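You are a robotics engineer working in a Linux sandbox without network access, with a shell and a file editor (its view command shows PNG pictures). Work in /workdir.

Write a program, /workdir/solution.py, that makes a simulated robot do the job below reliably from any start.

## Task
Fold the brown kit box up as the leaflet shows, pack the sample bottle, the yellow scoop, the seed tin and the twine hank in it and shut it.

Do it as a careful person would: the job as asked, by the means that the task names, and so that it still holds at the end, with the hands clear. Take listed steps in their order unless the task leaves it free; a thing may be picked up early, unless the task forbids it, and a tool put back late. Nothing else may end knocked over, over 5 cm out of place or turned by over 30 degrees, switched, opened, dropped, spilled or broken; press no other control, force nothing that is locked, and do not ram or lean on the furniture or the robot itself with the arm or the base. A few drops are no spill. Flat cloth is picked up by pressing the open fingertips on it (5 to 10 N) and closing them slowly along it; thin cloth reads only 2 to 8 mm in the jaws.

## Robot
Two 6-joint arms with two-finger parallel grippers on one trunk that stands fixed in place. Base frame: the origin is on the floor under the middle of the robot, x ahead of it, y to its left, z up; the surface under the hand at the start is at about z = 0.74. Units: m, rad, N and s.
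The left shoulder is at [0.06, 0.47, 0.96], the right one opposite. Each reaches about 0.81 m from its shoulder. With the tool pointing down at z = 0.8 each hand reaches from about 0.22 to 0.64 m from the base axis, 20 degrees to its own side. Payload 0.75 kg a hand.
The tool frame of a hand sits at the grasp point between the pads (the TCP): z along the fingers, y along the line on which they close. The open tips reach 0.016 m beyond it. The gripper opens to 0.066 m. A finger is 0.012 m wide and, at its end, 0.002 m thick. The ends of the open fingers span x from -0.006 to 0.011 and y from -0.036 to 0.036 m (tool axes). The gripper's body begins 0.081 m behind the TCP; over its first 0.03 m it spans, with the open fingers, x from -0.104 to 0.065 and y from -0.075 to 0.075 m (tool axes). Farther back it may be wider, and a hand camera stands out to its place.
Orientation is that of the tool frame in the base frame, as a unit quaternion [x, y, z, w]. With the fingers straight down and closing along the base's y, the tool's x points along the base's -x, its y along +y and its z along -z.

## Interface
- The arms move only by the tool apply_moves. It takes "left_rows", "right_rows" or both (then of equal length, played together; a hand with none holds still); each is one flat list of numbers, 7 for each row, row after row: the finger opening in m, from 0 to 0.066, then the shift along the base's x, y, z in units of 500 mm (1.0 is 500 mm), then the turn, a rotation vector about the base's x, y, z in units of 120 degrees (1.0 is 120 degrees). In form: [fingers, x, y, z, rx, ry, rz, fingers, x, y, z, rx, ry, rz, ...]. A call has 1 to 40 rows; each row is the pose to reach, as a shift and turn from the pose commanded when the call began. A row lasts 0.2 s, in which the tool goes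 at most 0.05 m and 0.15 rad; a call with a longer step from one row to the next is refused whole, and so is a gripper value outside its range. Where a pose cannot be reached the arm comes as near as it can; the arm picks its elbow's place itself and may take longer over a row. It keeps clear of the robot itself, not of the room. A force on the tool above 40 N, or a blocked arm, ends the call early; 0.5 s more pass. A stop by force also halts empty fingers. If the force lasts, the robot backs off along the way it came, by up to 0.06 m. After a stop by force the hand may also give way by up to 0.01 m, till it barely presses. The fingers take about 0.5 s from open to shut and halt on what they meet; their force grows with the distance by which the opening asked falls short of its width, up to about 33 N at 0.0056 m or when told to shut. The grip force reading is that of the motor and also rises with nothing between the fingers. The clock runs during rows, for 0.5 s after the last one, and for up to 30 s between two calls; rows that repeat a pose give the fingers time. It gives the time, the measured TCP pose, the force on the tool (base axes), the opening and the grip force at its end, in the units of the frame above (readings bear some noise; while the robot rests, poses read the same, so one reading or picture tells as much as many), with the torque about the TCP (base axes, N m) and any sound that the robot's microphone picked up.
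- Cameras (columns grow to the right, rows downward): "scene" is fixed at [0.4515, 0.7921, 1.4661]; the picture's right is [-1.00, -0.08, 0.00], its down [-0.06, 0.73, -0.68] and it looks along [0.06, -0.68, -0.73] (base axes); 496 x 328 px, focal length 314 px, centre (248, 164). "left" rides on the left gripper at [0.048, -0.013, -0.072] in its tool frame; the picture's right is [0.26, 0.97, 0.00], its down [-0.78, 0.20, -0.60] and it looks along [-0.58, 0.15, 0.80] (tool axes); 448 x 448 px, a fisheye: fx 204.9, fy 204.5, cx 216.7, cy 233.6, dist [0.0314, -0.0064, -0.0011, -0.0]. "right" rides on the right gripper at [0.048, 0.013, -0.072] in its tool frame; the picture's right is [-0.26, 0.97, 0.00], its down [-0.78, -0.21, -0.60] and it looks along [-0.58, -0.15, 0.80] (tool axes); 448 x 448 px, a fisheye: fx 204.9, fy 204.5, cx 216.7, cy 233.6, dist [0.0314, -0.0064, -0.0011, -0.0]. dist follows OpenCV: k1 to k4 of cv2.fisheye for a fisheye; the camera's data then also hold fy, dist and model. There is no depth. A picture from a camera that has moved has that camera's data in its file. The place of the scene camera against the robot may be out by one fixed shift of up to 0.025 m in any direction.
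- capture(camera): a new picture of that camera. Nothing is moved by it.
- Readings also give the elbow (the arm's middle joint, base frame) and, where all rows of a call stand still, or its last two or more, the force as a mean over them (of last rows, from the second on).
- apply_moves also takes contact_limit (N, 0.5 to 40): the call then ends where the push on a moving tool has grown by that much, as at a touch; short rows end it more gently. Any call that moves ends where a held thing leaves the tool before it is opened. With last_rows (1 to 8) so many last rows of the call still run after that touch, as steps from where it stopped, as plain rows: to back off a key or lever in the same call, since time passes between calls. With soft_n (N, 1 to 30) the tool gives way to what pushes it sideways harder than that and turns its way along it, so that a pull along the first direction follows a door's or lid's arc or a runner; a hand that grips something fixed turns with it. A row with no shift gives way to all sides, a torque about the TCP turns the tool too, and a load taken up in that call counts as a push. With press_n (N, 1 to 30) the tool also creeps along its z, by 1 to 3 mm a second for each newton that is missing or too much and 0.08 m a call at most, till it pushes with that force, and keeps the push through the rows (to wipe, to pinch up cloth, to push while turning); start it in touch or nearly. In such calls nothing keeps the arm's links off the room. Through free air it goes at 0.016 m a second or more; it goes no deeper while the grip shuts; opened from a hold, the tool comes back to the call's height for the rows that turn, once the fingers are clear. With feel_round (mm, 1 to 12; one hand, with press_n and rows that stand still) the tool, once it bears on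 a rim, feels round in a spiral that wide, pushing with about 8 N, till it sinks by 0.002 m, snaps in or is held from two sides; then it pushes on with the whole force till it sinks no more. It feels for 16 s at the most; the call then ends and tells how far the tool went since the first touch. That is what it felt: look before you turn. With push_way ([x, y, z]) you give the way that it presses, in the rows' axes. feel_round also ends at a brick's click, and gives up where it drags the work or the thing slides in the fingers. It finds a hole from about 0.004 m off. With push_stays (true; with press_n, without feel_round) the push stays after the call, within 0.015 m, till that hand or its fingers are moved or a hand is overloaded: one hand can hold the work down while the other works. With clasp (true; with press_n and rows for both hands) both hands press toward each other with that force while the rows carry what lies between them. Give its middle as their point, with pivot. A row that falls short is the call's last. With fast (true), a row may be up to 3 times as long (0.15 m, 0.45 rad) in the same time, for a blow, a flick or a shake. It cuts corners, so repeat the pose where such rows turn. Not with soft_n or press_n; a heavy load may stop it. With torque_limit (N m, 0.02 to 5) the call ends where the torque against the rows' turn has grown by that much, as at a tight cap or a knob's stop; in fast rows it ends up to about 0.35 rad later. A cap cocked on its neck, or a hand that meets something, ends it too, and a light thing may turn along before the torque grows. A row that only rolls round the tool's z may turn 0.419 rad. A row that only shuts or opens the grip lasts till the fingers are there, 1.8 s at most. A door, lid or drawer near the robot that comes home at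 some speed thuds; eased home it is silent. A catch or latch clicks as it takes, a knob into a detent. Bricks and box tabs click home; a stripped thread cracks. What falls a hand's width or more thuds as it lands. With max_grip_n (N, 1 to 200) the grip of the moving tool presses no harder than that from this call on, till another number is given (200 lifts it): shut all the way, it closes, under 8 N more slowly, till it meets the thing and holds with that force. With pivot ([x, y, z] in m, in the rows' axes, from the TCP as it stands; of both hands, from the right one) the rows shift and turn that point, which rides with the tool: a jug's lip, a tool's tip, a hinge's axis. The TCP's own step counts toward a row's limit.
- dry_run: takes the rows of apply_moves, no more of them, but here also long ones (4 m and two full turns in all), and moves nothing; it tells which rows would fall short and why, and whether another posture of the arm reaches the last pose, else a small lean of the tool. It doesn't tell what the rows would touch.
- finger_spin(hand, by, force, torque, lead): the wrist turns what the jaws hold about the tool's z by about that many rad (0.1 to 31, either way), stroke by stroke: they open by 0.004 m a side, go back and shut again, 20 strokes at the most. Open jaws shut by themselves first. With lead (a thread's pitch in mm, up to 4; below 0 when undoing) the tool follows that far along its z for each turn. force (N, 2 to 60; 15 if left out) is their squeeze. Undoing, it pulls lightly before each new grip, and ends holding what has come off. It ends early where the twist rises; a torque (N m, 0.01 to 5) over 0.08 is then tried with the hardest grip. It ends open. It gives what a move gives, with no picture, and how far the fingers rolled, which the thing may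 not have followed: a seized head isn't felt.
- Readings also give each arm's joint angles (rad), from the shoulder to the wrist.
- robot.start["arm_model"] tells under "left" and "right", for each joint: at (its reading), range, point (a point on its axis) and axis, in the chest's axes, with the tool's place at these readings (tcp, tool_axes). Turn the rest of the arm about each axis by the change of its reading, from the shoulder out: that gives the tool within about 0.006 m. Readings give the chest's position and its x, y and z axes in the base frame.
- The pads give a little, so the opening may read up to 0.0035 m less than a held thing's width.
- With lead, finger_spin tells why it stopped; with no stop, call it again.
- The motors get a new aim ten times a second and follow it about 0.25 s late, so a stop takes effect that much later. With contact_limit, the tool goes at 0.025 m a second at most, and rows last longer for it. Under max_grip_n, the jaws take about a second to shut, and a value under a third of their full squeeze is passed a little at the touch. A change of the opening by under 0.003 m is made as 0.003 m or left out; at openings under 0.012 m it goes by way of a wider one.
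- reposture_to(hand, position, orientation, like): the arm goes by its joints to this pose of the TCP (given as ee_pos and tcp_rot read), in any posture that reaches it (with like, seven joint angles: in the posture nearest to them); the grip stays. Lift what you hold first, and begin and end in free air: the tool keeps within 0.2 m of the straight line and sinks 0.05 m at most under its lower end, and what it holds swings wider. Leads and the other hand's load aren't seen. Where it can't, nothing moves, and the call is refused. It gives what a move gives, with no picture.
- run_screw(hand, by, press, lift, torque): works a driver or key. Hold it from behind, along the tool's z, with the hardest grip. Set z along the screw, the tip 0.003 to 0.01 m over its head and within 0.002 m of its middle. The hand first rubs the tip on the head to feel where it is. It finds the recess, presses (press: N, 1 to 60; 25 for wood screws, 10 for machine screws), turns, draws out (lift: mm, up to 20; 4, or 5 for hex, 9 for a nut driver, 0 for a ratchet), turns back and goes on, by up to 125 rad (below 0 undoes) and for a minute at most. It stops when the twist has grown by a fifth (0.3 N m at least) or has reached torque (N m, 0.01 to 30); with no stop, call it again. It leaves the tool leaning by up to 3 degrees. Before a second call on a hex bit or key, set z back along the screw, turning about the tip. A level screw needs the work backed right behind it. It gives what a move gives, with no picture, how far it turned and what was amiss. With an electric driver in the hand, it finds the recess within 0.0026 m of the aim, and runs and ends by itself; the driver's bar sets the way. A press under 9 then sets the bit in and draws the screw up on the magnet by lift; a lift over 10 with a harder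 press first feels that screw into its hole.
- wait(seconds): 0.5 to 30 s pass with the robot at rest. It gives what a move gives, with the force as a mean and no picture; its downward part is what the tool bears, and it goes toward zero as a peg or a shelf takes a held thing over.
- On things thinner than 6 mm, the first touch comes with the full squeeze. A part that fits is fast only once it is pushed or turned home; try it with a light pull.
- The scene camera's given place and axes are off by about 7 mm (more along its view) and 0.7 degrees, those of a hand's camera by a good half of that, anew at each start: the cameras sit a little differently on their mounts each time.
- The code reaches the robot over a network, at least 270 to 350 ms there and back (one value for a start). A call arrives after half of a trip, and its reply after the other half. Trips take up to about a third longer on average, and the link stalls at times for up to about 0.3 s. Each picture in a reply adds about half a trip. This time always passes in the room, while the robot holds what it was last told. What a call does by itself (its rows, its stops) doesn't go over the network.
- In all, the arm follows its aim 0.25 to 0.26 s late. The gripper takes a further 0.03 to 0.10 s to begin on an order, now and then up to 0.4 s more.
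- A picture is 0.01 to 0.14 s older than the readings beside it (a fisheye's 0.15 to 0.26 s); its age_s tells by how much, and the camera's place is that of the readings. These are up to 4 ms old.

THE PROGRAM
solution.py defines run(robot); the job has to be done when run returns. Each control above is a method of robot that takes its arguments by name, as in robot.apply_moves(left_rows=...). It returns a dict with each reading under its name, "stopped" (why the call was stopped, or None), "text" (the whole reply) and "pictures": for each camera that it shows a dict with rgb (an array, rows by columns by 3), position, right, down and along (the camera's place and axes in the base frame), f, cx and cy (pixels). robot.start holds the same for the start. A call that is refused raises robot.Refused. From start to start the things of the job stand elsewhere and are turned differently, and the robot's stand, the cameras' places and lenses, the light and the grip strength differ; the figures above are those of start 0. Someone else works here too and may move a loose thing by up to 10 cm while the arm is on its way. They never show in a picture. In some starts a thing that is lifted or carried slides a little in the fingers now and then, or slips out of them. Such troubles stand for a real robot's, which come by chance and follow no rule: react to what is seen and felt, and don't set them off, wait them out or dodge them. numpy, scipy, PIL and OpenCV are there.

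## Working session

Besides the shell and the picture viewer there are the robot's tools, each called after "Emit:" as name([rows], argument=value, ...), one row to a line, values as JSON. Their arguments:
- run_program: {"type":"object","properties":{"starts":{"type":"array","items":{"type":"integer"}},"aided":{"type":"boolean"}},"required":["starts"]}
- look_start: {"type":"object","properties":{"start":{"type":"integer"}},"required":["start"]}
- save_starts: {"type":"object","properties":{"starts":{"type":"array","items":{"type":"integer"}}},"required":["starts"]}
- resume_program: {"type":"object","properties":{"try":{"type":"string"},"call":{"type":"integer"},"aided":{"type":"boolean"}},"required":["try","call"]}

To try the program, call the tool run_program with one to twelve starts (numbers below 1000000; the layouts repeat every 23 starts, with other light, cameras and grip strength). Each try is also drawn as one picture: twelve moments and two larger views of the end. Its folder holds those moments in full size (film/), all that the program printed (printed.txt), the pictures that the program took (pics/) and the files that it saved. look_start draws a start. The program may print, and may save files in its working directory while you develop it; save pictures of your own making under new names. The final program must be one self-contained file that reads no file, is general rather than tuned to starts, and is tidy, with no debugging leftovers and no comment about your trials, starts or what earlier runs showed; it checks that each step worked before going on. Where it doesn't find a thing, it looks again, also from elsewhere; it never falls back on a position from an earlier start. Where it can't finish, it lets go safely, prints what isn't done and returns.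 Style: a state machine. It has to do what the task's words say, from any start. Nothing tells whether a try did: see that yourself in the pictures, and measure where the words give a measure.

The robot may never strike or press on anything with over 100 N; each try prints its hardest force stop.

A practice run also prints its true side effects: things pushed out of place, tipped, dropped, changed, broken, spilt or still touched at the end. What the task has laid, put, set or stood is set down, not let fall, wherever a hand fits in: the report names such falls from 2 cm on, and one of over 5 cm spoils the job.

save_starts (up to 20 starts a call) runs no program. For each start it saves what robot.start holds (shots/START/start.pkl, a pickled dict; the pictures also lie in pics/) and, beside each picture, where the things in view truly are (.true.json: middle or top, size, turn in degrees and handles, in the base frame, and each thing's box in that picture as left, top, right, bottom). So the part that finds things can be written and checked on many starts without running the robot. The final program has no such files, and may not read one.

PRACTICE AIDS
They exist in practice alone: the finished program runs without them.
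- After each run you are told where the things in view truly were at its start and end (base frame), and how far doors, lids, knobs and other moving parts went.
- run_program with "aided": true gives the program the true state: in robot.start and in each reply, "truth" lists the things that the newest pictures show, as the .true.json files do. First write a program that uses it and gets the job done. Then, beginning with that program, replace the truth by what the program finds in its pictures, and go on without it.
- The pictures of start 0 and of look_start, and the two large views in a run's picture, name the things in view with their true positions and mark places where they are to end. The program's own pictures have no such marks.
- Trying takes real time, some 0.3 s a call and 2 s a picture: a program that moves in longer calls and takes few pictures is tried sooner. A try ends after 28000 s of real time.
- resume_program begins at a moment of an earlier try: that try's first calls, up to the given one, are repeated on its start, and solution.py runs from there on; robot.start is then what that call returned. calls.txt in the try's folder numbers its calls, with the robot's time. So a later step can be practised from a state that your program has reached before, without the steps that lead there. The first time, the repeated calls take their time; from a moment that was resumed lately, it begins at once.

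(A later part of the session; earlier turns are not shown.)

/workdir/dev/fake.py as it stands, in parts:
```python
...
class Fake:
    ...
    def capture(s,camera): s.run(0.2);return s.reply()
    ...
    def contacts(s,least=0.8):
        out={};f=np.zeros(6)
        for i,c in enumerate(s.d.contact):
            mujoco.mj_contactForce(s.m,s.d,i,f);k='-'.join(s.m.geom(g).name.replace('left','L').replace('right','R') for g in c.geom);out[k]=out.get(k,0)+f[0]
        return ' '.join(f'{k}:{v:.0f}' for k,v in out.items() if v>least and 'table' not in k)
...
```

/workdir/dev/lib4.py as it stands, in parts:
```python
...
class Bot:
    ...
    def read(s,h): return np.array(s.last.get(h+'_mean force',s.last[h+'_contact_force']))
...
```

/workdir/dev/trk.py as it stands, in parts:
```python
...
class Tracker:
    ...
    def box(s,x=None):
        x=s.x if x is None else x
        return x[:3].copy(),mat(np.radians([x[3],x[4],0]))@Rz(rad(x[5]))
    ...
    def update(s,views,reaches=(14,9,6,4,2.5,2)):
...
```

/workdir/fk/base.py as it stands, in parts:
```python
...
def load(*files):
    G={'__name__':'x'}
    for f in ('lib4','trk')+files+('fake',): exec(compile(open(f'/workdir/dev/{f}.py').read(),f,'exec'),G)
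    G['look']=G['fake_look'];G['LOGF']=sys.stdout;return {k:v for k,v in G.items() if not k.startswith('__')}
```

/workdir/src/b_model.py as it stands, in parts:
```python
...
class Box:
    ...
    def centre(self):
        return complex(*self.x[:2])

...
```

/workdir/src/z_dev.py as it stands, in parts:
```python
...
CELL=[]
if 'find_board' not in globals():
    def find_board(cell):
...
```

```bash
cd /workdir; ls dev fk; cat o.sh last.sh
```

```text
dev:
e1.py
e2.py
e3.py
e4.py
e5.py
e6.py
e7.py
e8.py
e9.py
exp.py
f1.py
f2.py
f3.py
f4.py
f5.py
fake.py
fing.py
fit1.py
fit2.py
fit3.py
fit4.py
g1.py
g2.py
g3.py
g4.py
g5.py
g6.py
g7.py
g8.py
g9.py
h1.py
h2.py
h3.py
h4.py
h5.py
id1.py
lib0.py
lib1.py
lib2.py
lib3.py
lib4.py
par.sh
pc.py
replay_old.py
resid.py
t1.py
trk.py
vis0.py
x1.py
x2.py

fk:
a.txt
b.txt
base.py
det.txt
det0.8.txt
det1.0.txt
det1.2.txt
det1.35.txt
f.sh
g.sh
out.txt
ro.py
ro2.py
t1.py
t10.py
t11.py
t12.py
t13.py
t14.py
t15.py
t2.py
t3.py
t4.py
t5.py
t6.py
t7.py
t8.py
t9.py
for d in $(ls -dt /workdir/runs/*/ | head -${2:-1} | tac); do echo "== $d"; tail -${1:-40} $d/out.txt | cut -c1-175 | sed 's/\], \[/|/; s/\[\[/[/; s/\]\]/]/; s/, /,/g; s/(left hand): the force on the tool passed its limit//'; done; date +%T
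for d in $(ls -dt /workdir/runs/*/ | head -${2:-1} | tac); do echo "== $d"; cat $d/out.txt | cut -c1-${1:-200} | sed 's/\], \[/|/; s/tips //; s/\[\[/[/; s/\]\]/]/; s/\. / /g; s/, /,/g'; done; date +%T
```

```bash
cd /workdir && cat dev/fake.py; cat fk/base.py
```

```text
# local replica of the box and the arms; exec'd after lib4.py and trk.py
import mujoco
from scipy.spatial import ConvexHull
CLEN={'front':205,'top':198,'inner':197,'back':205,'lid':193,'flap':180,'side':126.6,'fear':38.5,'bear':38.5,'wing':113}
def fake_xml(mu,mut):
    f=lambda a:' '.join(f'{x:.6g}' for x in np.ravel(a));mesh=''
    def panel(n):
        nonlocal mesh
        parent,at,o,pts=PANELS[n];at=np.array(at,float);P=np.array(pts,float)-at;pa=np.array(PANELS[parent][1],float) if parent else at
        if n[:4] in('base','fron','top','back','lid','side'):
            g=f'<geom name="{n}" type="box" size="{f(np.r_[np.ptp(P,axis=0)/2,1.5]/1000)}" pos="{f(np.r_[(P.max(0)+P.min(0))/2,0]/1000)}"/>'
        else:
            mesh+=f'<mesh name="{n}" vertex="{f([np.r_[p,z]/1000 for p in P for z in (-1.5,1.5)])}"/>';g=f'<geom name="{n}" type="mesh" mesh="{n}"/>'
        if n=='base': g+='<geom name="strip" type="box" size=".1 .0285 .0015" pos="0 -.0285 0" contype="0" conaffinity="4" mass="0"/>'
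        if n=='inner': g+=''.join(f'<geom name="tab{k}" type="box" size=".017 .003 .0015" pos="{k*.056} -.041 0" contype="4" conaffinity="0" mass="0"/>' for k in (1,-1))
        j=f'<joint name="{n}" axis="{o[1]} {-o[0]} 0" armature="6e-5" damping="0.004" solreffriction="0.004 1" solimpfriction="0.99 0.999 0.001"/>' if parent else '<freejoint name="base"/>'
        return f'<body name="{n}" pos="{f(np.r_[at-pa,0]/1000)}">{j}{g}'+''.join(panel(c) for c in NAMES if PANELS[c][0]==n)+'</body>'
    box=panel('base');arms=act=eq=''
    for k in (1,-1):
        v=[(x,y*k,16) for x in(-.4,9.8) for y in (0,2)]+[(x,2.9*k,-39) for x in(-20,30)]+[(x,25*k,-44) for x in(-8,17)]+[(x,y*k,-70) for x in(-15,25) for y in (8,30)]
        mesh+=f'<mesh name="fin{k}" vertex="{f(np.array(v)/1000)}"/>'
    for h in SH:
        s=SG[h];ax=[(0,0,s),(0,1,0),(0,1,0),(0,0,s),(0,1,0),(0,0,s)];pos=[SH[h],(0,0,0),(.0596,0,.3),(0,0,.3),(0,0,0),(0,0,0)];a=''
        for i in range(6):
            a+=f'<body pos="{f(pos[i])}" gravcomp="1"><inertial pos="0 0 .05" mass=".3" diaginertia=".001 .001 .001"/><joint name="{h}{i}" axis="{f(ax[i])}" armature="{KJ[i]*0.002}" damping="{KJ[i]*0.1}" frictionloss="{FRIC[i]}" solimpfriction="0.99 0.999 0.001"/>'
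            act+=f'<position name="{h}{i}" joint="{h}{i}" kp="{KJ[i]}"/>'
        a+=f'<body name="{h}" pos="0 0 .1997" gravcomp="1"><geom name="{h}body" type="box" size=".03 .076 .02" pos="0 0 -.101" mass=".01" contype="{2+8*(h=='left')}" conaffinity="{1+8*(h!='left')}"/><geom name="{h}cambody" type="box" size=".0845 .028 .022" pos="-.0195 0 -.099" mass=".01" contype="{2+8*(h=='left')}" conaffinity="{1+8*(h!='left')}"/>'
        for k in (1,-1):
            a+=f'<body gravcomp="1"><joint name="{h}f{k}" type="slide" axis="0 {k} 0" armature="1" damping="200" range="0 .033" solreflimit="0.004 1"/><geom name="{h}f{k}" type="mesh" mesh="fin{k}" mass=".05" contype="2" conaffinity="1" priority="1" friction="{mut}"/></body>'
            act+=f'<position name="{h}f{k}" joint="{h}f{k}" kp="6600" forcerange="-33 33"/>'
        eq+=f'<joint joint1="{h}f1" joint2="{h}f-1" solref="0.004 1" solimp="0.99 0.999 0.001"/>';arms+=a+'</body>'*7
    return f'''<mujoco><compiler angle="radian"/><option timestep="0.002" integrator="implicitfast" cone="elliptic" impratio="10" iterations="30" tolerance="1e-7"/>
<default><geom density="170" friction="{mu}" solref="0.004 1" solimp="0.98 0.995 0.001"/></default><asset>{mesh}</asset>
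<worldbody><geom name="table" type="plane" size="2 2 .1" pos="0 0 .74"/>{box}{arms}</worldbody><equality>{eq}</equality><actuator>{act}</actuator></mujoco>'''
class Fake:
    def __init__(s,c=(0.44,0.35),yaw=156,sets={},mu=0.6,mut=0.75,M=1.3,grip=30,hands={},seed=0,film=0,k={},click=False):
        s.m=m=mujoco.MjModel.from_xml_string(fake_xml(mu,mut));s.d=d=mujoco.MjData(m);s.rng=np.random.default_rng(seed);s.gs=grip;s.cap=200;s.film=film;s.frames=[];s.next=0
        s.J=np.array([m.joint(n).id for n in NAMES[1:]]);s.Q=m.jnt_qposadr[s.J];s.V=m.jnt_dofadr[s.J];s.M0=np.array([CLEN[n.rstrip('LR')]*M/1000*k.get(n,1) for n in NAMES[1:]])
        s.rest=np.array([sets.get(n,sets.get(n.rstrip('LR'),0.)) for n in NAMES[1:]],float);d.qpos[s.Q]=np.radians(s.rest+[sets.get(n.rstrip('LR')+'+',0) for n in NAMES[1:]]);m.dof_frictionloss[s.V]=0.07*s.M0
        d.qpos[:7]=[c[0],c[1],0.7415,math.cos(rad(yaw/2)),0,0,math.sin(rad(yaw/2))];s.A={};s.hard=0;s.stops=0;s.clicked=False;s.peak=s.rest.copy()
        for h in SH:
            p,R=hands.get(h,(np.array([0.38,0.25*-SG[h],0.95]),DOWN));q=ik(h,p,R);i=m.joint(h+'0');a=m.actuator(h+'0').id
            s.A[h]=dict(q=slice(i.qposadr[0],i.qposadr[0]+6),f=i.qposadr[0]+6,a=a,qc=q-sag(h,q),g=0.066);A=s.A[h];A['cmd']=fk(h,A['qc'])
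            d.qpos[A['q']]=q;d.qpos[A['f']:A['f']+2]=0.033
        goal=s.rest.copy();k=IDX['front']-1
        if click:
            s.clicked=True
            for n in('front','top','inner'): d.qpos[s.Q[IDX[n]-1]]=math.pi/2
        elif goal[k]:
            d.qpos[s.Q[k]]=0
            for f in np.linspace(0,1,25): s.rest=goal.copy();s.rest[k]*=f;s.run(0.02)
        s.run(0.4);s.start=s.reply()
    def creases(s):
        th=np.degrees(s.d.qpos[s.Q]);s.peak=np.maximum(s.peak,th);s.rest=np.minimum(np.maximum(s.rest,np.minimum(0.58*th-6.5,th-11.2)),np.where(th<0,np.maximum(0.58*th+6.5,th+11.2),th+13))
        span=np.where(th>s.rest,np.maximum((s.rest+6.5)/0.58-s.rest,11.2),np.maximum(((abs(s.rest)+6.5)/0.58-abs(s.rest))*np.where(s.rest<0,1,0.6),13))
        s.m.jnt_stiffness[s.J]=s.M0/np.radians(span);s.m.qpos_spring[s.Q]=np.radians(s.rest)
        if s.clicked:
            for n in('front','top','inner'): s.m.jnt_stiffness[s.J[IDX[n]-1]]=4;s.m.qpos_spring[s.Q[IDX[n]-1]]=math.pi/2
        else:
            t=s.tab()
            if max(abs(th[IDX[n]-1]-90) for n in('front','top','inner'))<6: s.clicked=True
    def tab(s):
        b,i=s.d.body('base'),s.d.body('inner');return b.xmat.reshape(3,3)[:,1:].T@(i.xpos+i.xmat.reshape(3,3)@[0,-.042,0]-b.xpos)*1000+[0,1.5]
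    def wrench(s,h):
        A=s.A[h];q=s.d.qpos[A['q']];return np.linalg.solve(jac(h,q).T,-KJ*(s.d.ctrl[A['a']:A['a']+6]-q-0.1*s.d.qvel[A['q'].start-1:A['q'].stop-1])-bias(q))
    def run(s,T,to={},watch=False):
        n=max(1,round(T/0.02));d=s.d;st={h:s.A[h]['qc']+sag(h,s.A[h]['qc']) for h in SH};en={h:to[h]+sag(h,to[h]) if h in to else st[h] for h in SH}
        for i in range(1,n+1):
            for h,A in s.A.items():
                d.ctrl[A['a']:A['a']+6]=st[h]+(en[h]-st[h])*i/n;d.ctrl[A['a']+6:A['a']+8]=A['g']/2
                F=min(s.gs,A.get('cap',200));s.m.actuator_forcerange[A['a']+6:A['a']+8]=[-F,33]
            for k in (0,1): s.creases();mujoco.mj_step(s.m,d,5)
            if s.film and d.time>=s.next: s.next=d.time+s.film;s.snap()
        for h in to: s.A[h]['qc']=to[h]
        return watch and max(np.linalg.norm(s.wrench(h)[:3]) for h in to)>40
    def angles(s): return dict(zip(NAMES[1:],np.degrees(s.d.qpos[s.Q])))
    def reply(s,stop=None):
        d=s.d;r=dict(clock=round(d.time,1),stopped=stop,text='stopped '+stop if stop else 'clock')
        for h,A in s.A.items():
            q=d.qpos[A['q']].copy();p,R=fk(h,q);w=s.wrench(h)
            r.update({h+'_ee_pos':p,h+'_joint angles':np.insert(q,2,0),h+'_contact_force':w[:3],h+'_moment':w[3:]+np.cross(0.1997*R[:,2],w[:3]),h+'_gripper_width':round(float(d.qpos[A['f']]*2),4),h+'_grasp_force':round(float(max(0,-d.actuator_force[A['a']+6])),1)})
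        R=d.body('base').xmat.reshape(3,3)
        r['truth']=[dict(name='brown kit box',centre=list(d.qpos[:3]),yaw=math.degrees(math.atan2(R[1,0],R[0,0])),tilt=round(math.degrees(math.acos(min(1,R[2,2])))))]+[dict(name=TRUTH[n],now=round(float(a),1)) for n,a in s.angles().items()]
        r['pictures']={c:None for c in('left','right','scene')};return r
    def capture(s,camera): s.run(0.2);return s.reply()
    def wait(s,seconds): s.run(seconds);return s.reply()
    def reposture_to(s,hand,position,orientation,like=None):
        R=Rot.from_quat(orientation).as_matrix();q=ik(hand,position,R);s.run(1.5,{hand:q});s.A[hand]['cmd']=(np.array(position),R);s.run(0.5);return s.reply()
    def apply_moves(s,left_rows=None,right_rows=None,max_grip_n=None,**k):
        rows={h:np.reshape(x,(-1,7)) for h,x in (('left',left_rows),('right',right_rows)) if x is not None};base={h:s.A[h]['cmd'] for h in rows};stop=None
        for i in range(len(next(iter(rows.values())))):
            to={}
            for h,x in rows.items():
                A=s.A[h];A['cmd']=(base[h][0]+x[i,1:4]*0.5,mat(x[i,4:]*rad(120))@base[h][1]);q=ik(h,*A['cmd'],A['qc']);to[h]=A['qc'] if q is None else q
                if max_grip_n: A['cap']=max_grip_n
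                dg=x[i,0]-A['g']
                if abs(dg)>=0.0015: A['g']+=np.sign(dg)*max(abs(dg),0.003)
            if s.run(0.2,to,True):
                stop=f'in row {i+1}: the force on the tool passed its limit';s.stops+=1;print('   STOP',s.contacts(),[s.wrench(h)[:3].round() for h in rows],s.d.qpos[s.A['left']['q']].round(2))
                for h in rows: A=s.A[h];q=s.d.qpos[A['q']].copy();A['qc']=q-sag(h,q);A['cmd']=fk(h,A['qc'])
                break
        s.run(0.5);return s.reply(stop)
    def contacts(s,least=0.8):
        out={};f=np.zeros(6)
        for i,c in enumerate(s.d.contact):
            mujoco.mj_contactForce(s.m,s.d,i,f);k='-'.join(s.m.geom(g).name.replace('left','L').replace('right','R') for g in c.geom);out[k]=out.get(k,0)+f[0]
        return ' '.join(f'{k}:{v:.0f}' for k,v in out.items() if v>least and 'table' not in k)
    def snap(s,tag=''):
        b=s.d.body('base');s.frames.append((tag or f'{s.d.time:.1f}',s.d.geom_xpos.copy(),s.d.geom_xmat.copy(),b.xpos.copy(),b.xmat.copy()))
    def sheet(s,views,W=6,S=260,frames=None,name='v/f.png'):
        m=s.m;shapes={}
        for g in range(1,m.ngeom):
            if m.geom(g).name.endswith('body'): continue
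            if m.geom_type[g]==6: V=np.array([(x,y,z) for x in(-1,1) for y in(-1,1) for z in(-1,1)])*m.geom_size[g]
            else: k=m.geom_dataid[g];V=m.mesh_vert[m.mesh_vertadr[k]:m.mesh_vertadr[k]+m.mesh_vertnum[k]].astype(float)
            shapes[g]=(V,ConvexHull(V))
        ims=[];yy,xx=np.mgrid[:S,:S]
        for tag,P,Rm,c,Rb in (frames or s.frames):
            for at,az,el,span in views:
                Rb=Rb.reshape(3,3);y=math.atan2(Rb[1,0],Rb[0,0]);o=np.r_[c[:2],.74]+Rz(y)@np.array(at)/1000;e=Rz(y+rad(az))@[math.cos(rad(el)),0,math.sin(rad(el))];r=unit(np.cross(UP,e));C=np.array([r,-np.cross(e,r),e])
                im=np.full((S,S,3),235,np.uint8);Z=np.full((S,S),-1e9);ID=np.zeros((S,S),np.int32)
                for g,(V,H) in shapes.items():
                    R=C@Rm[g].reshape(3,3);X=(V@R.T+C@(P[g]-o))*1000*S/span+[S/2,S/2,0];n=m.geom(g).name
                    col=np.array((90,90,90) if n[:4] in('left','righ') else {'fear':(60,190,60),'bear':(60,190,60),'top':(40,40,230),'inne':(230,140,60),'wing':(200,60,200),'flap':(40,200,220)}.get(n[:4],(90,140,190)))
                    for t,eqn in zip(H.simplices,H.equations):
                        N=R@eqn[:3]
                        if N[2]<0.004: continue
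                        mk=np.zeros((S,S),np.uint8);cv2.fillConvexPoly(mk,np.round(X[t,:2]*16).astype(np.int32),1,8,4);z=np.clip(X[t[0],2]-(N[0]*(xx-X[t[0],0])+N[1]*(yy-X[t[0],1]))/N[2],X[t,2].min(),X[t,2].max());ok=(mk>0)&(z>Z)
                        if el==0 and n[:4] in('side',) and az in(0,180): continue
                        Z[ok]=z[ok];im[ok]=col*(0.62+0.38*abs(N@[0.35,-0.6,0.72]));ID[ok]=g
                im[(ID!=np.roll(ID,1,0))|(ID!=np.roll(ID,1,1))]//=2;cv2.putText(im,str(tag),(2,12),0,0.45,(0,0,0),1);im[-1]=0;im[:,-1]=0;ims.append(im)
        while len(ims)%W: ims.append(ims[0]*0)
        cv2.imwrite('/workdir/'+name,np.vstack([np.hstack(ims[i:i+W]) for i in range(0,len(ims),W)]))
def fake_look(B,h,tag='',aid=True):
    B.cap(h,str(tag));T=B.trk;b=B.T['brown kit box'];T.x[:3]=b['centre'][0]*1000,b['centre'][1]*1000,740;T.x[5]=b['yaw']
    for n,w in TRUTH.items(): T.x[6+IDX[n]]=B.T[w]['now']
    return 200,0.9
import os,sys,time
os.chdir('/workdir/fk')
def load(*files):
    G={'__name__':'x'}
    for f in ('lib4','trk')+files+('fake',): exec(compile(open(f'/workdir/dev/{f}.py').read(),f,'exec'),G)
    G['look']=G['fake_look'];G['LOGF']=sys.stdout;return {k:v for k,v in G.items() if not k.startswith('__')}
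```

```bash
cd /workdir && cat > fk/new.py <<'EOF'
# runs the final-form program on the replica; the tracker is replaced by the truth
import os,sys,glob,re
sys.path.insert(0,'/workdir/fk')
from base import load
OLD=load()
import numpy as np
class Refused(Exception): pass
class F2(OLD['Fake']):
    Refused=Refused
    def reply(s,stop=None):
        r=super().reply(stop)
        if s.clicked and not getattr(s,'told',0): s.told=1;r['text']+='\nheard: click, click'
        r['truth']=[dict(t,name=t['name'] if t['name']=='brown kit box' else t['name']) for t in r['truth']]
        return r
def make(tag='',extra=(),board=(450-250j,0),**kw):
    G={'__name__':'new'}
    os.makedirs(f'/workdir/fk/w{tag}',exist_ok=True);os.chdir(f'/workdir/fk/w{tag}')
    for f in sorted(glob.glob('/workdir/src/[a-g]_*.py'))+['/workdir/src/z_dev.py',*extra]: exec(compile(open(f).read(),f,'exec'),G)
    Cell,TRUE,TR=G['Cell'],G['TRUE'],G['TR']
    def look(s,*arms,search=None):
        s.robot.capture(camera=arms[0].name);b=TRUE['brown kit box'];box=s.box
        box.x[:2]=np.array(b['centre'][:2])*1000;box.x[5]+=G['wrap'](b['yaw']-box.x[5]);box.doubts={}
        now=G['truth']()
        for k,a in now.items(): box.x[6+G['NUMBER'][k]]=a
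        S=G['SAID'];ch=[f"{G['short'](k)}={a:.0f}" for k,a in now.items() if abs(a-S.get(k,0))>2.5];S.update(now)
        G['det'](f" # {G['who']()} {box.centre.real:.0f},{box.centre.imag:.0f},{G['wrap'](box.yaw):.0f} t{b['tilt']}",*ch,s.robot.r.contacts())
        return True
    Cell.look=Cell.glance=look
    Cell.view=lambda s,arm:s.mounts.setdefault(arm,0)
    G['find_board']=lambda cell:G['Board'](*board)
    G['fake']=F2(**kw)
    return G
EOF
cat > fk/n1.py <<'EOF'
import sys;sys.path.insert(0,'/workdir/fk')
from new import *
k=int(sys.argv[1]);c,yaw=[((0.42,0.25),30),((0.35,0.2),-100),((0.48,0.3),170),((0.3,0.15),80)][k%4]
G=make(k,c=c,yaw=yaw,M=[1.0,1.3][k//4%2])
G['run'](G['fake'])
print(open('out.txt').read())
EOF
grep -n "^TRUTH" dev/trk.py | cut -c1-400; time python fk/n1.py 0 2>&1 | tail -50
```

```text
127:TRUTH={'front':'front wall','top':'wall top','inner':'inner wall','back':'back wall','lid':'lid','flap':'lid flap'}
drag  c3 t4+8 
fold_up left side psi106 r404 c8 t12+35 ls=24 
fold_up left side psi108 r408 c32 t47+20 ls=73 
press_flat left side psi109 r413 c45 t66+22 ls=91 lfe=-48 lbe=-48 
carry  c58 t88+8 ls=88 
fold_up right side psi85 r473 c63 t97+56 rs=22 
fold_up right side psi86 r473 c103 t153+20 rs=31 
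fold_up right side psi87 r474 c116 t173+19 rs=43 
fold_up right side psi88 r473 c129 t192+18 rs=71 
press_flat right side psi89 r472 c142 t210+22 rs=90 rfe=-46 rbe=-47 
carry  c155 t232+10 rs=87 
hold_down  c160 t242+7 
turn_ear right front ear c165 t249+16 rs=90 rfe=92 
turn_ear left front ear c172 t265+19 lfe=92 
fold_up inner psi67 r437 c179 t285+35 T=26 
fold_up inner psi67 r436 c203 t320+17 T=42 
fold_up front psi74 r419 c215 t337+23 F=30 
fold_up front psi74 r420 c230 t360+18 F=45 
roll  c241 t378+28 F=89 T=78 I=100 rs=90 ls=90 
  ! heard: click, click
press_ridge  c263 t406+9 T=90 I=90 
end t424 F=90 T=90 I=90 rs=90 rfe=90 rbe=-45 ls=90 lfe=90 lbe=-46

real	0m37.760s
user	0m37.353s
sys	0m0.383s
```

```bash
cd /workdir && (python fk/n1.py 1 > fk/a.txt 2>&1; python fk/n1.py 6 >> fk/a.txt 2>&1) & (cd /workdir; python fk/n1.py 7 > fk/b.txt 2>&1; python fk/n1.py 2 >> fk/b.txt 2>&1); wait; cat /workdir/fk/a.txt /workdir/fk/b.txt | cut -c1-110
```

```text
fold_up left side psi108 r349 c3 t4+36 ls=22 
fold_up left side psi110 r356 c27 t40+20 ls=42 
fold_up left side psi113 r362 c40 t60+18 ls=75 
press_flat left side psi114 r364 c53 t78+22 ls=91 lfe=-48 lbe=-48 
carry  c66 t100+10 ls=88 
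fold_up right side psi131 r374 c71 t109+36 rs=20 
fold_up right side psi133 r384 c96 t145+20 rs=40 
carry  c110 t166+9 ls=90 
fold_up right side psi133 r378 c115 t174+19 rs=76 
press_flat right side psi133 r381 c128 t194+22 rs=92 rfe=-48 rbe=-48 
carry  c141 t216+8 rs=89 
hold_down  c146 t224+7 
turn_ear right front ear c151 t231+22 rfe=92 
turn_ear left front ear c159 t253+19 lfe=92 
fold_up inner psi68 r437 c166 t273+35 T=26 
fold_up inner psi68 r436 c190 t308+17 T=41 
fold_up inner psi69 r434 c202 t325+16 T=48 
fold_up front psi74 r421 c214 t342+23 F=28 
fold_up front psi74 r421 c229 t364+18 F=44 
roll  c240 t382+28 F=89 T=79 I=99 ls=90 
  ! heard: click, click
press_ridge  c262 t410+9 T=90 I=90 
end t428 F=90 T=90 I=90 rs=90 rfe=90 rbe=-46 ls=90 lfe=90 lbe=-46

Not done: could not fold both sides up, nor what follows it.
fold_up right side psi164 r347 c3 t4+38 rs=19 
drag  c28 t43+7 
fold_up right side psi164 r350 c33 t49+21 rs=28 
drag  c47 t70+7 
fold_up right side psi163 r353 c52 t77+20 rs=65 
survey  c66 t99+4 
survey  c69 t105+2 
survey  c72 t109+2 
survey  c75 t112+2 
survey  c78 t116+2 
survey  c81 t119+2 
survey  c84 t123+2 
survey  c87 t127+2 
survey  c90 t130+2 
survey  c93 t134+2 
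survey  c96 t137+2 
end t147 rs=63

Not done: could not fold both sides up, nor what follows it.
drag  c3 t4+11 
fold_up right side psi99 r392 c8 t15+36 rs=19 
fold_up right side psi99 r396 c33 t51+20 rs=33 
fold_up right side psi101 r399 c47 t71+19 rs=73 
press_flat right side psi102 r400 c60 t90+22 rs=80 rfe=-3 rbe=-4 
press_flat right side psi103 r401 c73 t112+22 rbe=-8 
press_flat right side psi103 r402 c86 t134+22 rs=92 rfe=-48 rbe=-48 
carry  c99 t156+8 rs=89 
fold_up left side psi90 r442 c104 t164+47 ls=28 
fold_up left side psi90 r440 c138 t212+20 ls=35 
fold_up left side psi92 r443 c151 t231+18 ls=68 
press_flat left side psi94 r441 c164 t249+22 ls=79 
press_flat left side psi94 r442 c177 t271+24 
press_flat left side psi95 r442 c191 t295+24 
press_flat left side psi96 r442 c205 t319+24 
press_flat left side psi97 r442 c219 t343+24 
end t375 rs=87 rfe=-46 rbe=-46 ls=79

fold_up right side psi164 r347 c3 t4+38 rs=18 
drag  c28 t43+7 
fold_up right side psi164 r349 c33 t49+21 rs=28 
drag  c47 t70+7 
fold_up right side psi163 r354 c52 t77+20 rs=73 
carry  c65 t97+16 
press_flat right side psi122 r391 c71 t113+22 rs=92 rfe=-48 rbe=-49 
carry  c84 t135+9 rs=89 
fold_up left side psi88 r451 c89 t144+62 ls=32 
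fold_up left side psi89 r451 c134 t206+19 ls=68 
press_flat left side psi90 r449 c147 t225+24 ls=90 lfe=-47 lbe=-47 
carry  c161 t248+10 ls=88 
hold_down  c166 t258+7 
turn_ear right front ear c171 t266+16 rfe=92 
turn_ear left front ear c178 t282+19 lfe=92 
fold_up inner psi67 r436 c185 t301+35 T=26 
fold_up inner psi67 r434 c209 t336+17 T=42 
fold_up inner psi68 r432 c221 t354+16 T=48 
fold_up front psi73 r419 c233 t370+23 F=29 
fold_up front psi73 r419 c248 t393+18 F=44 
roll  c259 t411+28 F=89 T=79 I=100 ls=90 
  ! heard: click, click
press_ridge  c281 t439+9 T=90 I=90 
end t457 F=90 T=90 I=90 rs=90 rfe=90 rbe=-46 ls=90 lfe=90 lbe=-45
```

```bash
cd /workdir && grep -B3 -A3 RECOVER fk/w6/det.txt | head -20 | cut -c1-150; echo ----; sed -n '/c177/,/c191/p' fk/w7/det.txt | cut -c1-150; echo; sed -n '/c60 /,/c100 /p' fk/w7/det.txt | grep -A1 press_flat | cut -c1-150 | head -30
```

```text
   c64 leave l 149,0,59 83,-0,59 e1 F9/-9 g66.0/66/0
 # leave 498,293,171 t0 rs=65 
fold_up right side psi163 r353 c52 t77+20 rs=65 
RECOVER no place where the fold can be reached
   c66 rise l 164,0,70 98,-0,70 e1 F9/-9 g66.0/66/0
   c67 survey l 52,58,174 33,-5,174 e0 F15/-3 g66.0/66/0
 # survey 498,293,171 t0 
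survey  c66 t99+4 
RECOVER no place where the fold can be reached
   c69 rise l 52,58,174 32,-5,174 e0 F13/-2 g66.0/66/0
   c70 survey l 52,58,174 32,-5,174 e0 F12/-2 g66.0/66/0
 # survey 498,293,171 t0 
survey  c69 t105+2 
RECOVER no place where the fold can be reached
   c72 rise l 52,58,174 32,-5,174 e1 F10/-2 g66.0/66/0
   c73 survey l 52,58,174 32,-5,174 e1 F10/-1 g66.0/66/0
 # survey 498,293,171 t0 
survey  c72 t109+2 
RECOVER no place where the fold can be reached
   c75 rise l 52,58,174 32,-5,174 e1 F8/-1 g66.0/66/0
----
press_flat left side psi94 r442 c177 t271+24 
   c192 hover l -118,0,57 -52,-0,62 e0 F5/4 g66.0/66/0
 # hover 474,264,46 t0 
   c194 hover l -118,-0,3 -52,-0,8 e0 F5/4 g66.0/66/0
   c195 land l -118,-0,0 -52,0,4 e2 F14/14 g65.7/66/0
 # land 474,264,46 t0 
   c197 press_flat l -82,-1,29 -59,-1,4 e7 F16/13 g33.3/34/0
   c198 press_flat l -82,-0,22 -49,-0,12 e5 F13/9 g35.3/35/5
   c199 press_flat l -82,-0,20 -47,-0,10 e5 F23/21 g36.2/35/7
   c200 press_flat l -81,0,19 -46,0,9 e6 F32/29 g36.8/35/9
   c201 press_flat l -82,0,18 -46,0,8 e6 F33/30 g37.0/35/10
   c202 press_flat l -75,2,28 -52,2,4 e5 F25/16 g33.3/35/0
   c203 lower l -118,0,0 -52,-0,5 e1 F15/-8 g65.8/66/0
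   c204 leave l -118,-0,60 -52,0,60 e1 F8/-7 g65.8/66/0
 # leave 480,272,46 t0 
press_flat left side psi95 r442 c191 t295+24 

press_flat right side psi102 r400 c60 t90+22 rs=80 rfe=-3 rbe=-4 
   c74 hover l 52,-0,62 118,-0,59 e0 F6/5 g66.0/66/0
--
   c79 press_flat l 56,-0,4 79,-0,29 e6 F17/14 g33.9/34/0
   c80 press_flat l 43,-0,14 79,-0,25 e3 F13/11 g38.2/35/4
   c81 press_flat l 40,-0,12 78,-0,23 e3 F25/23 g38.9/35/7
   c82 press_flat l 39,-0,10 77,-0,21 e3 F33/31 g39.6/35/9
   c83 press_flat l 51,0,4 74,0,29 e5 F23/16 g34.1/35/1
   c84 lower l 53,0,4 118,0,1 e1 F15/-8 g65.3/66/0
--
press_flat right side psi103 r401 c73 t112+22 rbe=-8 
   c87 hover l 52,-0,62 117,-0,59 e0 F6/5 g65.3/66/0
--
   c92 press_flat l 55,0,4 79,0,29 e5 F17/14 g33.8/34/0
   c93 press_flat l 43,-0,14 79,-0,25 e3 F13/11 g38.1/35/4
   c94 press_flat l 40,-0,12 77,-0,23 e2 F25/23 g38.8/35/7
   c95 press_flat l 35,1,3 71,0,14 e7 F25/23 g37.5/35/3
   c96 press_flat l 48,1,4 71,1,28 e7 F23/16 g33.6/35/0
   c97 lower l 53,0,4 118,0,1 e1 F15/-8 g64.9/66/0
--
press_flat right side psi103 r402 c86 t134+22 rs=92 rfe=-48 rbe=-48 
   c100 carry l 82,25,63 118,25,64 e0 F6/5 g36.0/36/0
```

```bash
cd /workdir && sed -n '1,75p' fk/w0/det.txt | cut -c1-130
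```

```text
 # find_things 420,250,30 t0 
   c4 drag l -21,0,44 19,0,44 e1 F5/4 g40.0/40/0
 # drag 420,250,30 t0 
   c6 drag l 6,-17,4 45,-17,3 e7 F13/9 g39.4/40/0
   c7 drag l -8,-16,74 58,-16,74 e1 F7/-7 g66.0/66/0
 # drag 446,247,31 t0 
drag  c3 t4+8 
   c9 hover l -148,0,36 -82,0,40 e1 F5/5 g66.0/66/0
 # hover 446,247,31 t0 
   c11 hover l -148,-0,5 -82,-0,8 e0 F6/5 g66.0/66/0
   c12 land l -148,0,0 -82,1,3 e1 F13/13 g65.8/66/0
 # land 446,247,31 t0 
   c14 bite l -146,0,0 -85,0,3 e4 F21/20 g61.0/60/4
   c15 bite l -145,0,0 -85,0,3 e4 F18/17 g60.1/57/11
   c16 roll_up l -142,-0,18 -88,-0,3 e5 F26/21 g55.5/51/12
   c17 roll_up l -128,-1,30 -90,-0,4 e3 F23/16 g46.1/48/0
 # lift 447,248,31 t0 ls=11 base-Lf1:14
   c19 lower l -157,-0,1 -92,-0,5 e1 F15/-7 g65.1/66/0
 # fold_up 448,248,31 t0 
   c21 land l -146,0,0 -81,1,3 e1 F13/13 g64.8/66/0
 # land 448,248,31 t0 
   c23 bite l -146,0,0 -84,1,3 e5 F21/20 g61.9/60/5
   c24 roll_up l -141,0,12 -86,0,3 e4 F27/22 g55.9/52/12
   c25 roll_up l -133,-0,26 -89,-0,4 e3 F24/17 g49.3/48/3
 # lift 449,249,31 t0 ls=49 base-Lf1:11 sideL-Lf-1:8
   c27 roll_up l -124,0,32 -92,0,4 e3 F22/15 g42.5/41/4
   c28 roll_up l -109,0,25 -92,0,4 e4 F24/15 g26.6/28/0
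   c29 roll_up l -96,1,10 -91,1,4 e4 F13/11 g7.8/9/0
   c30 lower l -157,1,0 -92,1,4 e1 F15/-7 g65.5/66/0
   c31 leave l -157,1,59 -91,1,59 e1 F8/-8 g65.5/66/0
 # leave 457,255,31 t0 ls=24 
fold_up left side psi106 r404 c8 t12+35 ls=24 
   c33 hover l -144,0,36 -78,0,40 e1 F5/5 g65.5/66/0
 # hover 457,255,31 t0 
   c35 hover l -143,0,5 -78,0,8 e1 F6/5 g65.5/66/0
   c36 land l -144,0,0 -78,1,3 e1 F13/13 g65.2/66/0
 # land 457,255,31 t0 
   c38 roll_up l -132,0,17 -85,0,3 e4 F25/18 g48.8/48/2
 # lift 458,255,31 t0 ls=53 base-Lf1:12 sideL-Lf-1:7
   c40 roll_up l -124,0,26 -88,0,4 e3 F23/15 g42.1/41/3
   c41 roll_up l -106,-0,34 -86,-0,9 e10 F26/19 g32.5/30/7
   c42 roll_up l -88,2,13 -81,2,4 e7 F12/10 g11.3/11/0
   c43 lower l -147,2,1 -81,2,5 e1 F15/-7 g65.5/66/0
   c44 leave l -146,2,60 -81,2,60 e1 F8/-8 g65.5/66/0
 # leave 466,261,32 t0 ls=73 
fold_up left side psi108 r408 c32 t47+20 ls=73 
   c46 hover l -118,1,57 -52,1,60 e1 F5/5 g65.5/66/0
 # hover 466,261,32 t0 
   c48 hover l -118,0,5 -52,0,8 e1 F6/4 g65.5/66/0
   c49 land l -118,0,0 -53,1,3 e1 F13/13 g65.2/66/0
 # land 466,261,32 t0 
   c51 press_flat l -78,0,29 -55,0,4 e5 F16/14 g33.6/34/0
   c52 press_flat l -79,-0,24 -42,-0,14 e3 F13/11 g38.0/35/4
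   c53 press_flat l -77,-0,22 -40,-0,11 e3 F25/23 g38.8/35/7
   c54 press_flat l -72,0,13 -38,0,3 e7 F25/24 g35.4/35/0
   c55 press_flat l -72,1,28 -48,1,4 e7 F23/15 g33.3/35/0
   c56 lower l -119,0,1 -53,0,5 e1 F15/-7 g66.0/66/0
   c57 leave l -119,0,60 -53,0,60 e1 F8/-8 g66.0/66/0
 # leave 469,263,32 t0 ls=91 lfe=-48 lbe=-48 
press_flat left side psi109 r413 c45 t66+22 ls=91 lfe=-48 lbe=-48 
   c59 carry l -118,25,64 -82,25,63 e0 F6/5 g36.0/36/0
 # carry 469,263,32 t0 
   c61 carry l -102,25,22 -99,25,22 e0 F6/5 g2.9/0/10
   c62 carry l -119,25,65 -83,25,65 e2 F7/-7 g36.0/36/0
 # carry 481,250,72 t0 ls=88 
carry  c58 t88+8 ls=88 
   c64 hover l 83,0,40 149,0,36 e1 F5/4 g66.0/66/0
 # hover 481,250,72 t0 
   c66 hover l 83,-0,8 149,0,5 e1 F5/4 g66.0/66/0
   c67 land l 83,1,3 149,0,0 e1 F13/13 g65.8/66/0
 # land 481,250,72 t0 base-Lf-1:2
   c69 bite l 85,0,3 146,0,0 e4 F19/18 g61.1/59/6
   c70 bite l 86,0,3 146,0,0 e4 F17/16 g60.2/56/14
   c71 fold_up l 83,0,5 148,0,1 e0 F14/2 g66.0/66/0
   c72 land l 82,0,4 148,-0,0 e1 F13/13 g65.9/66/0
```

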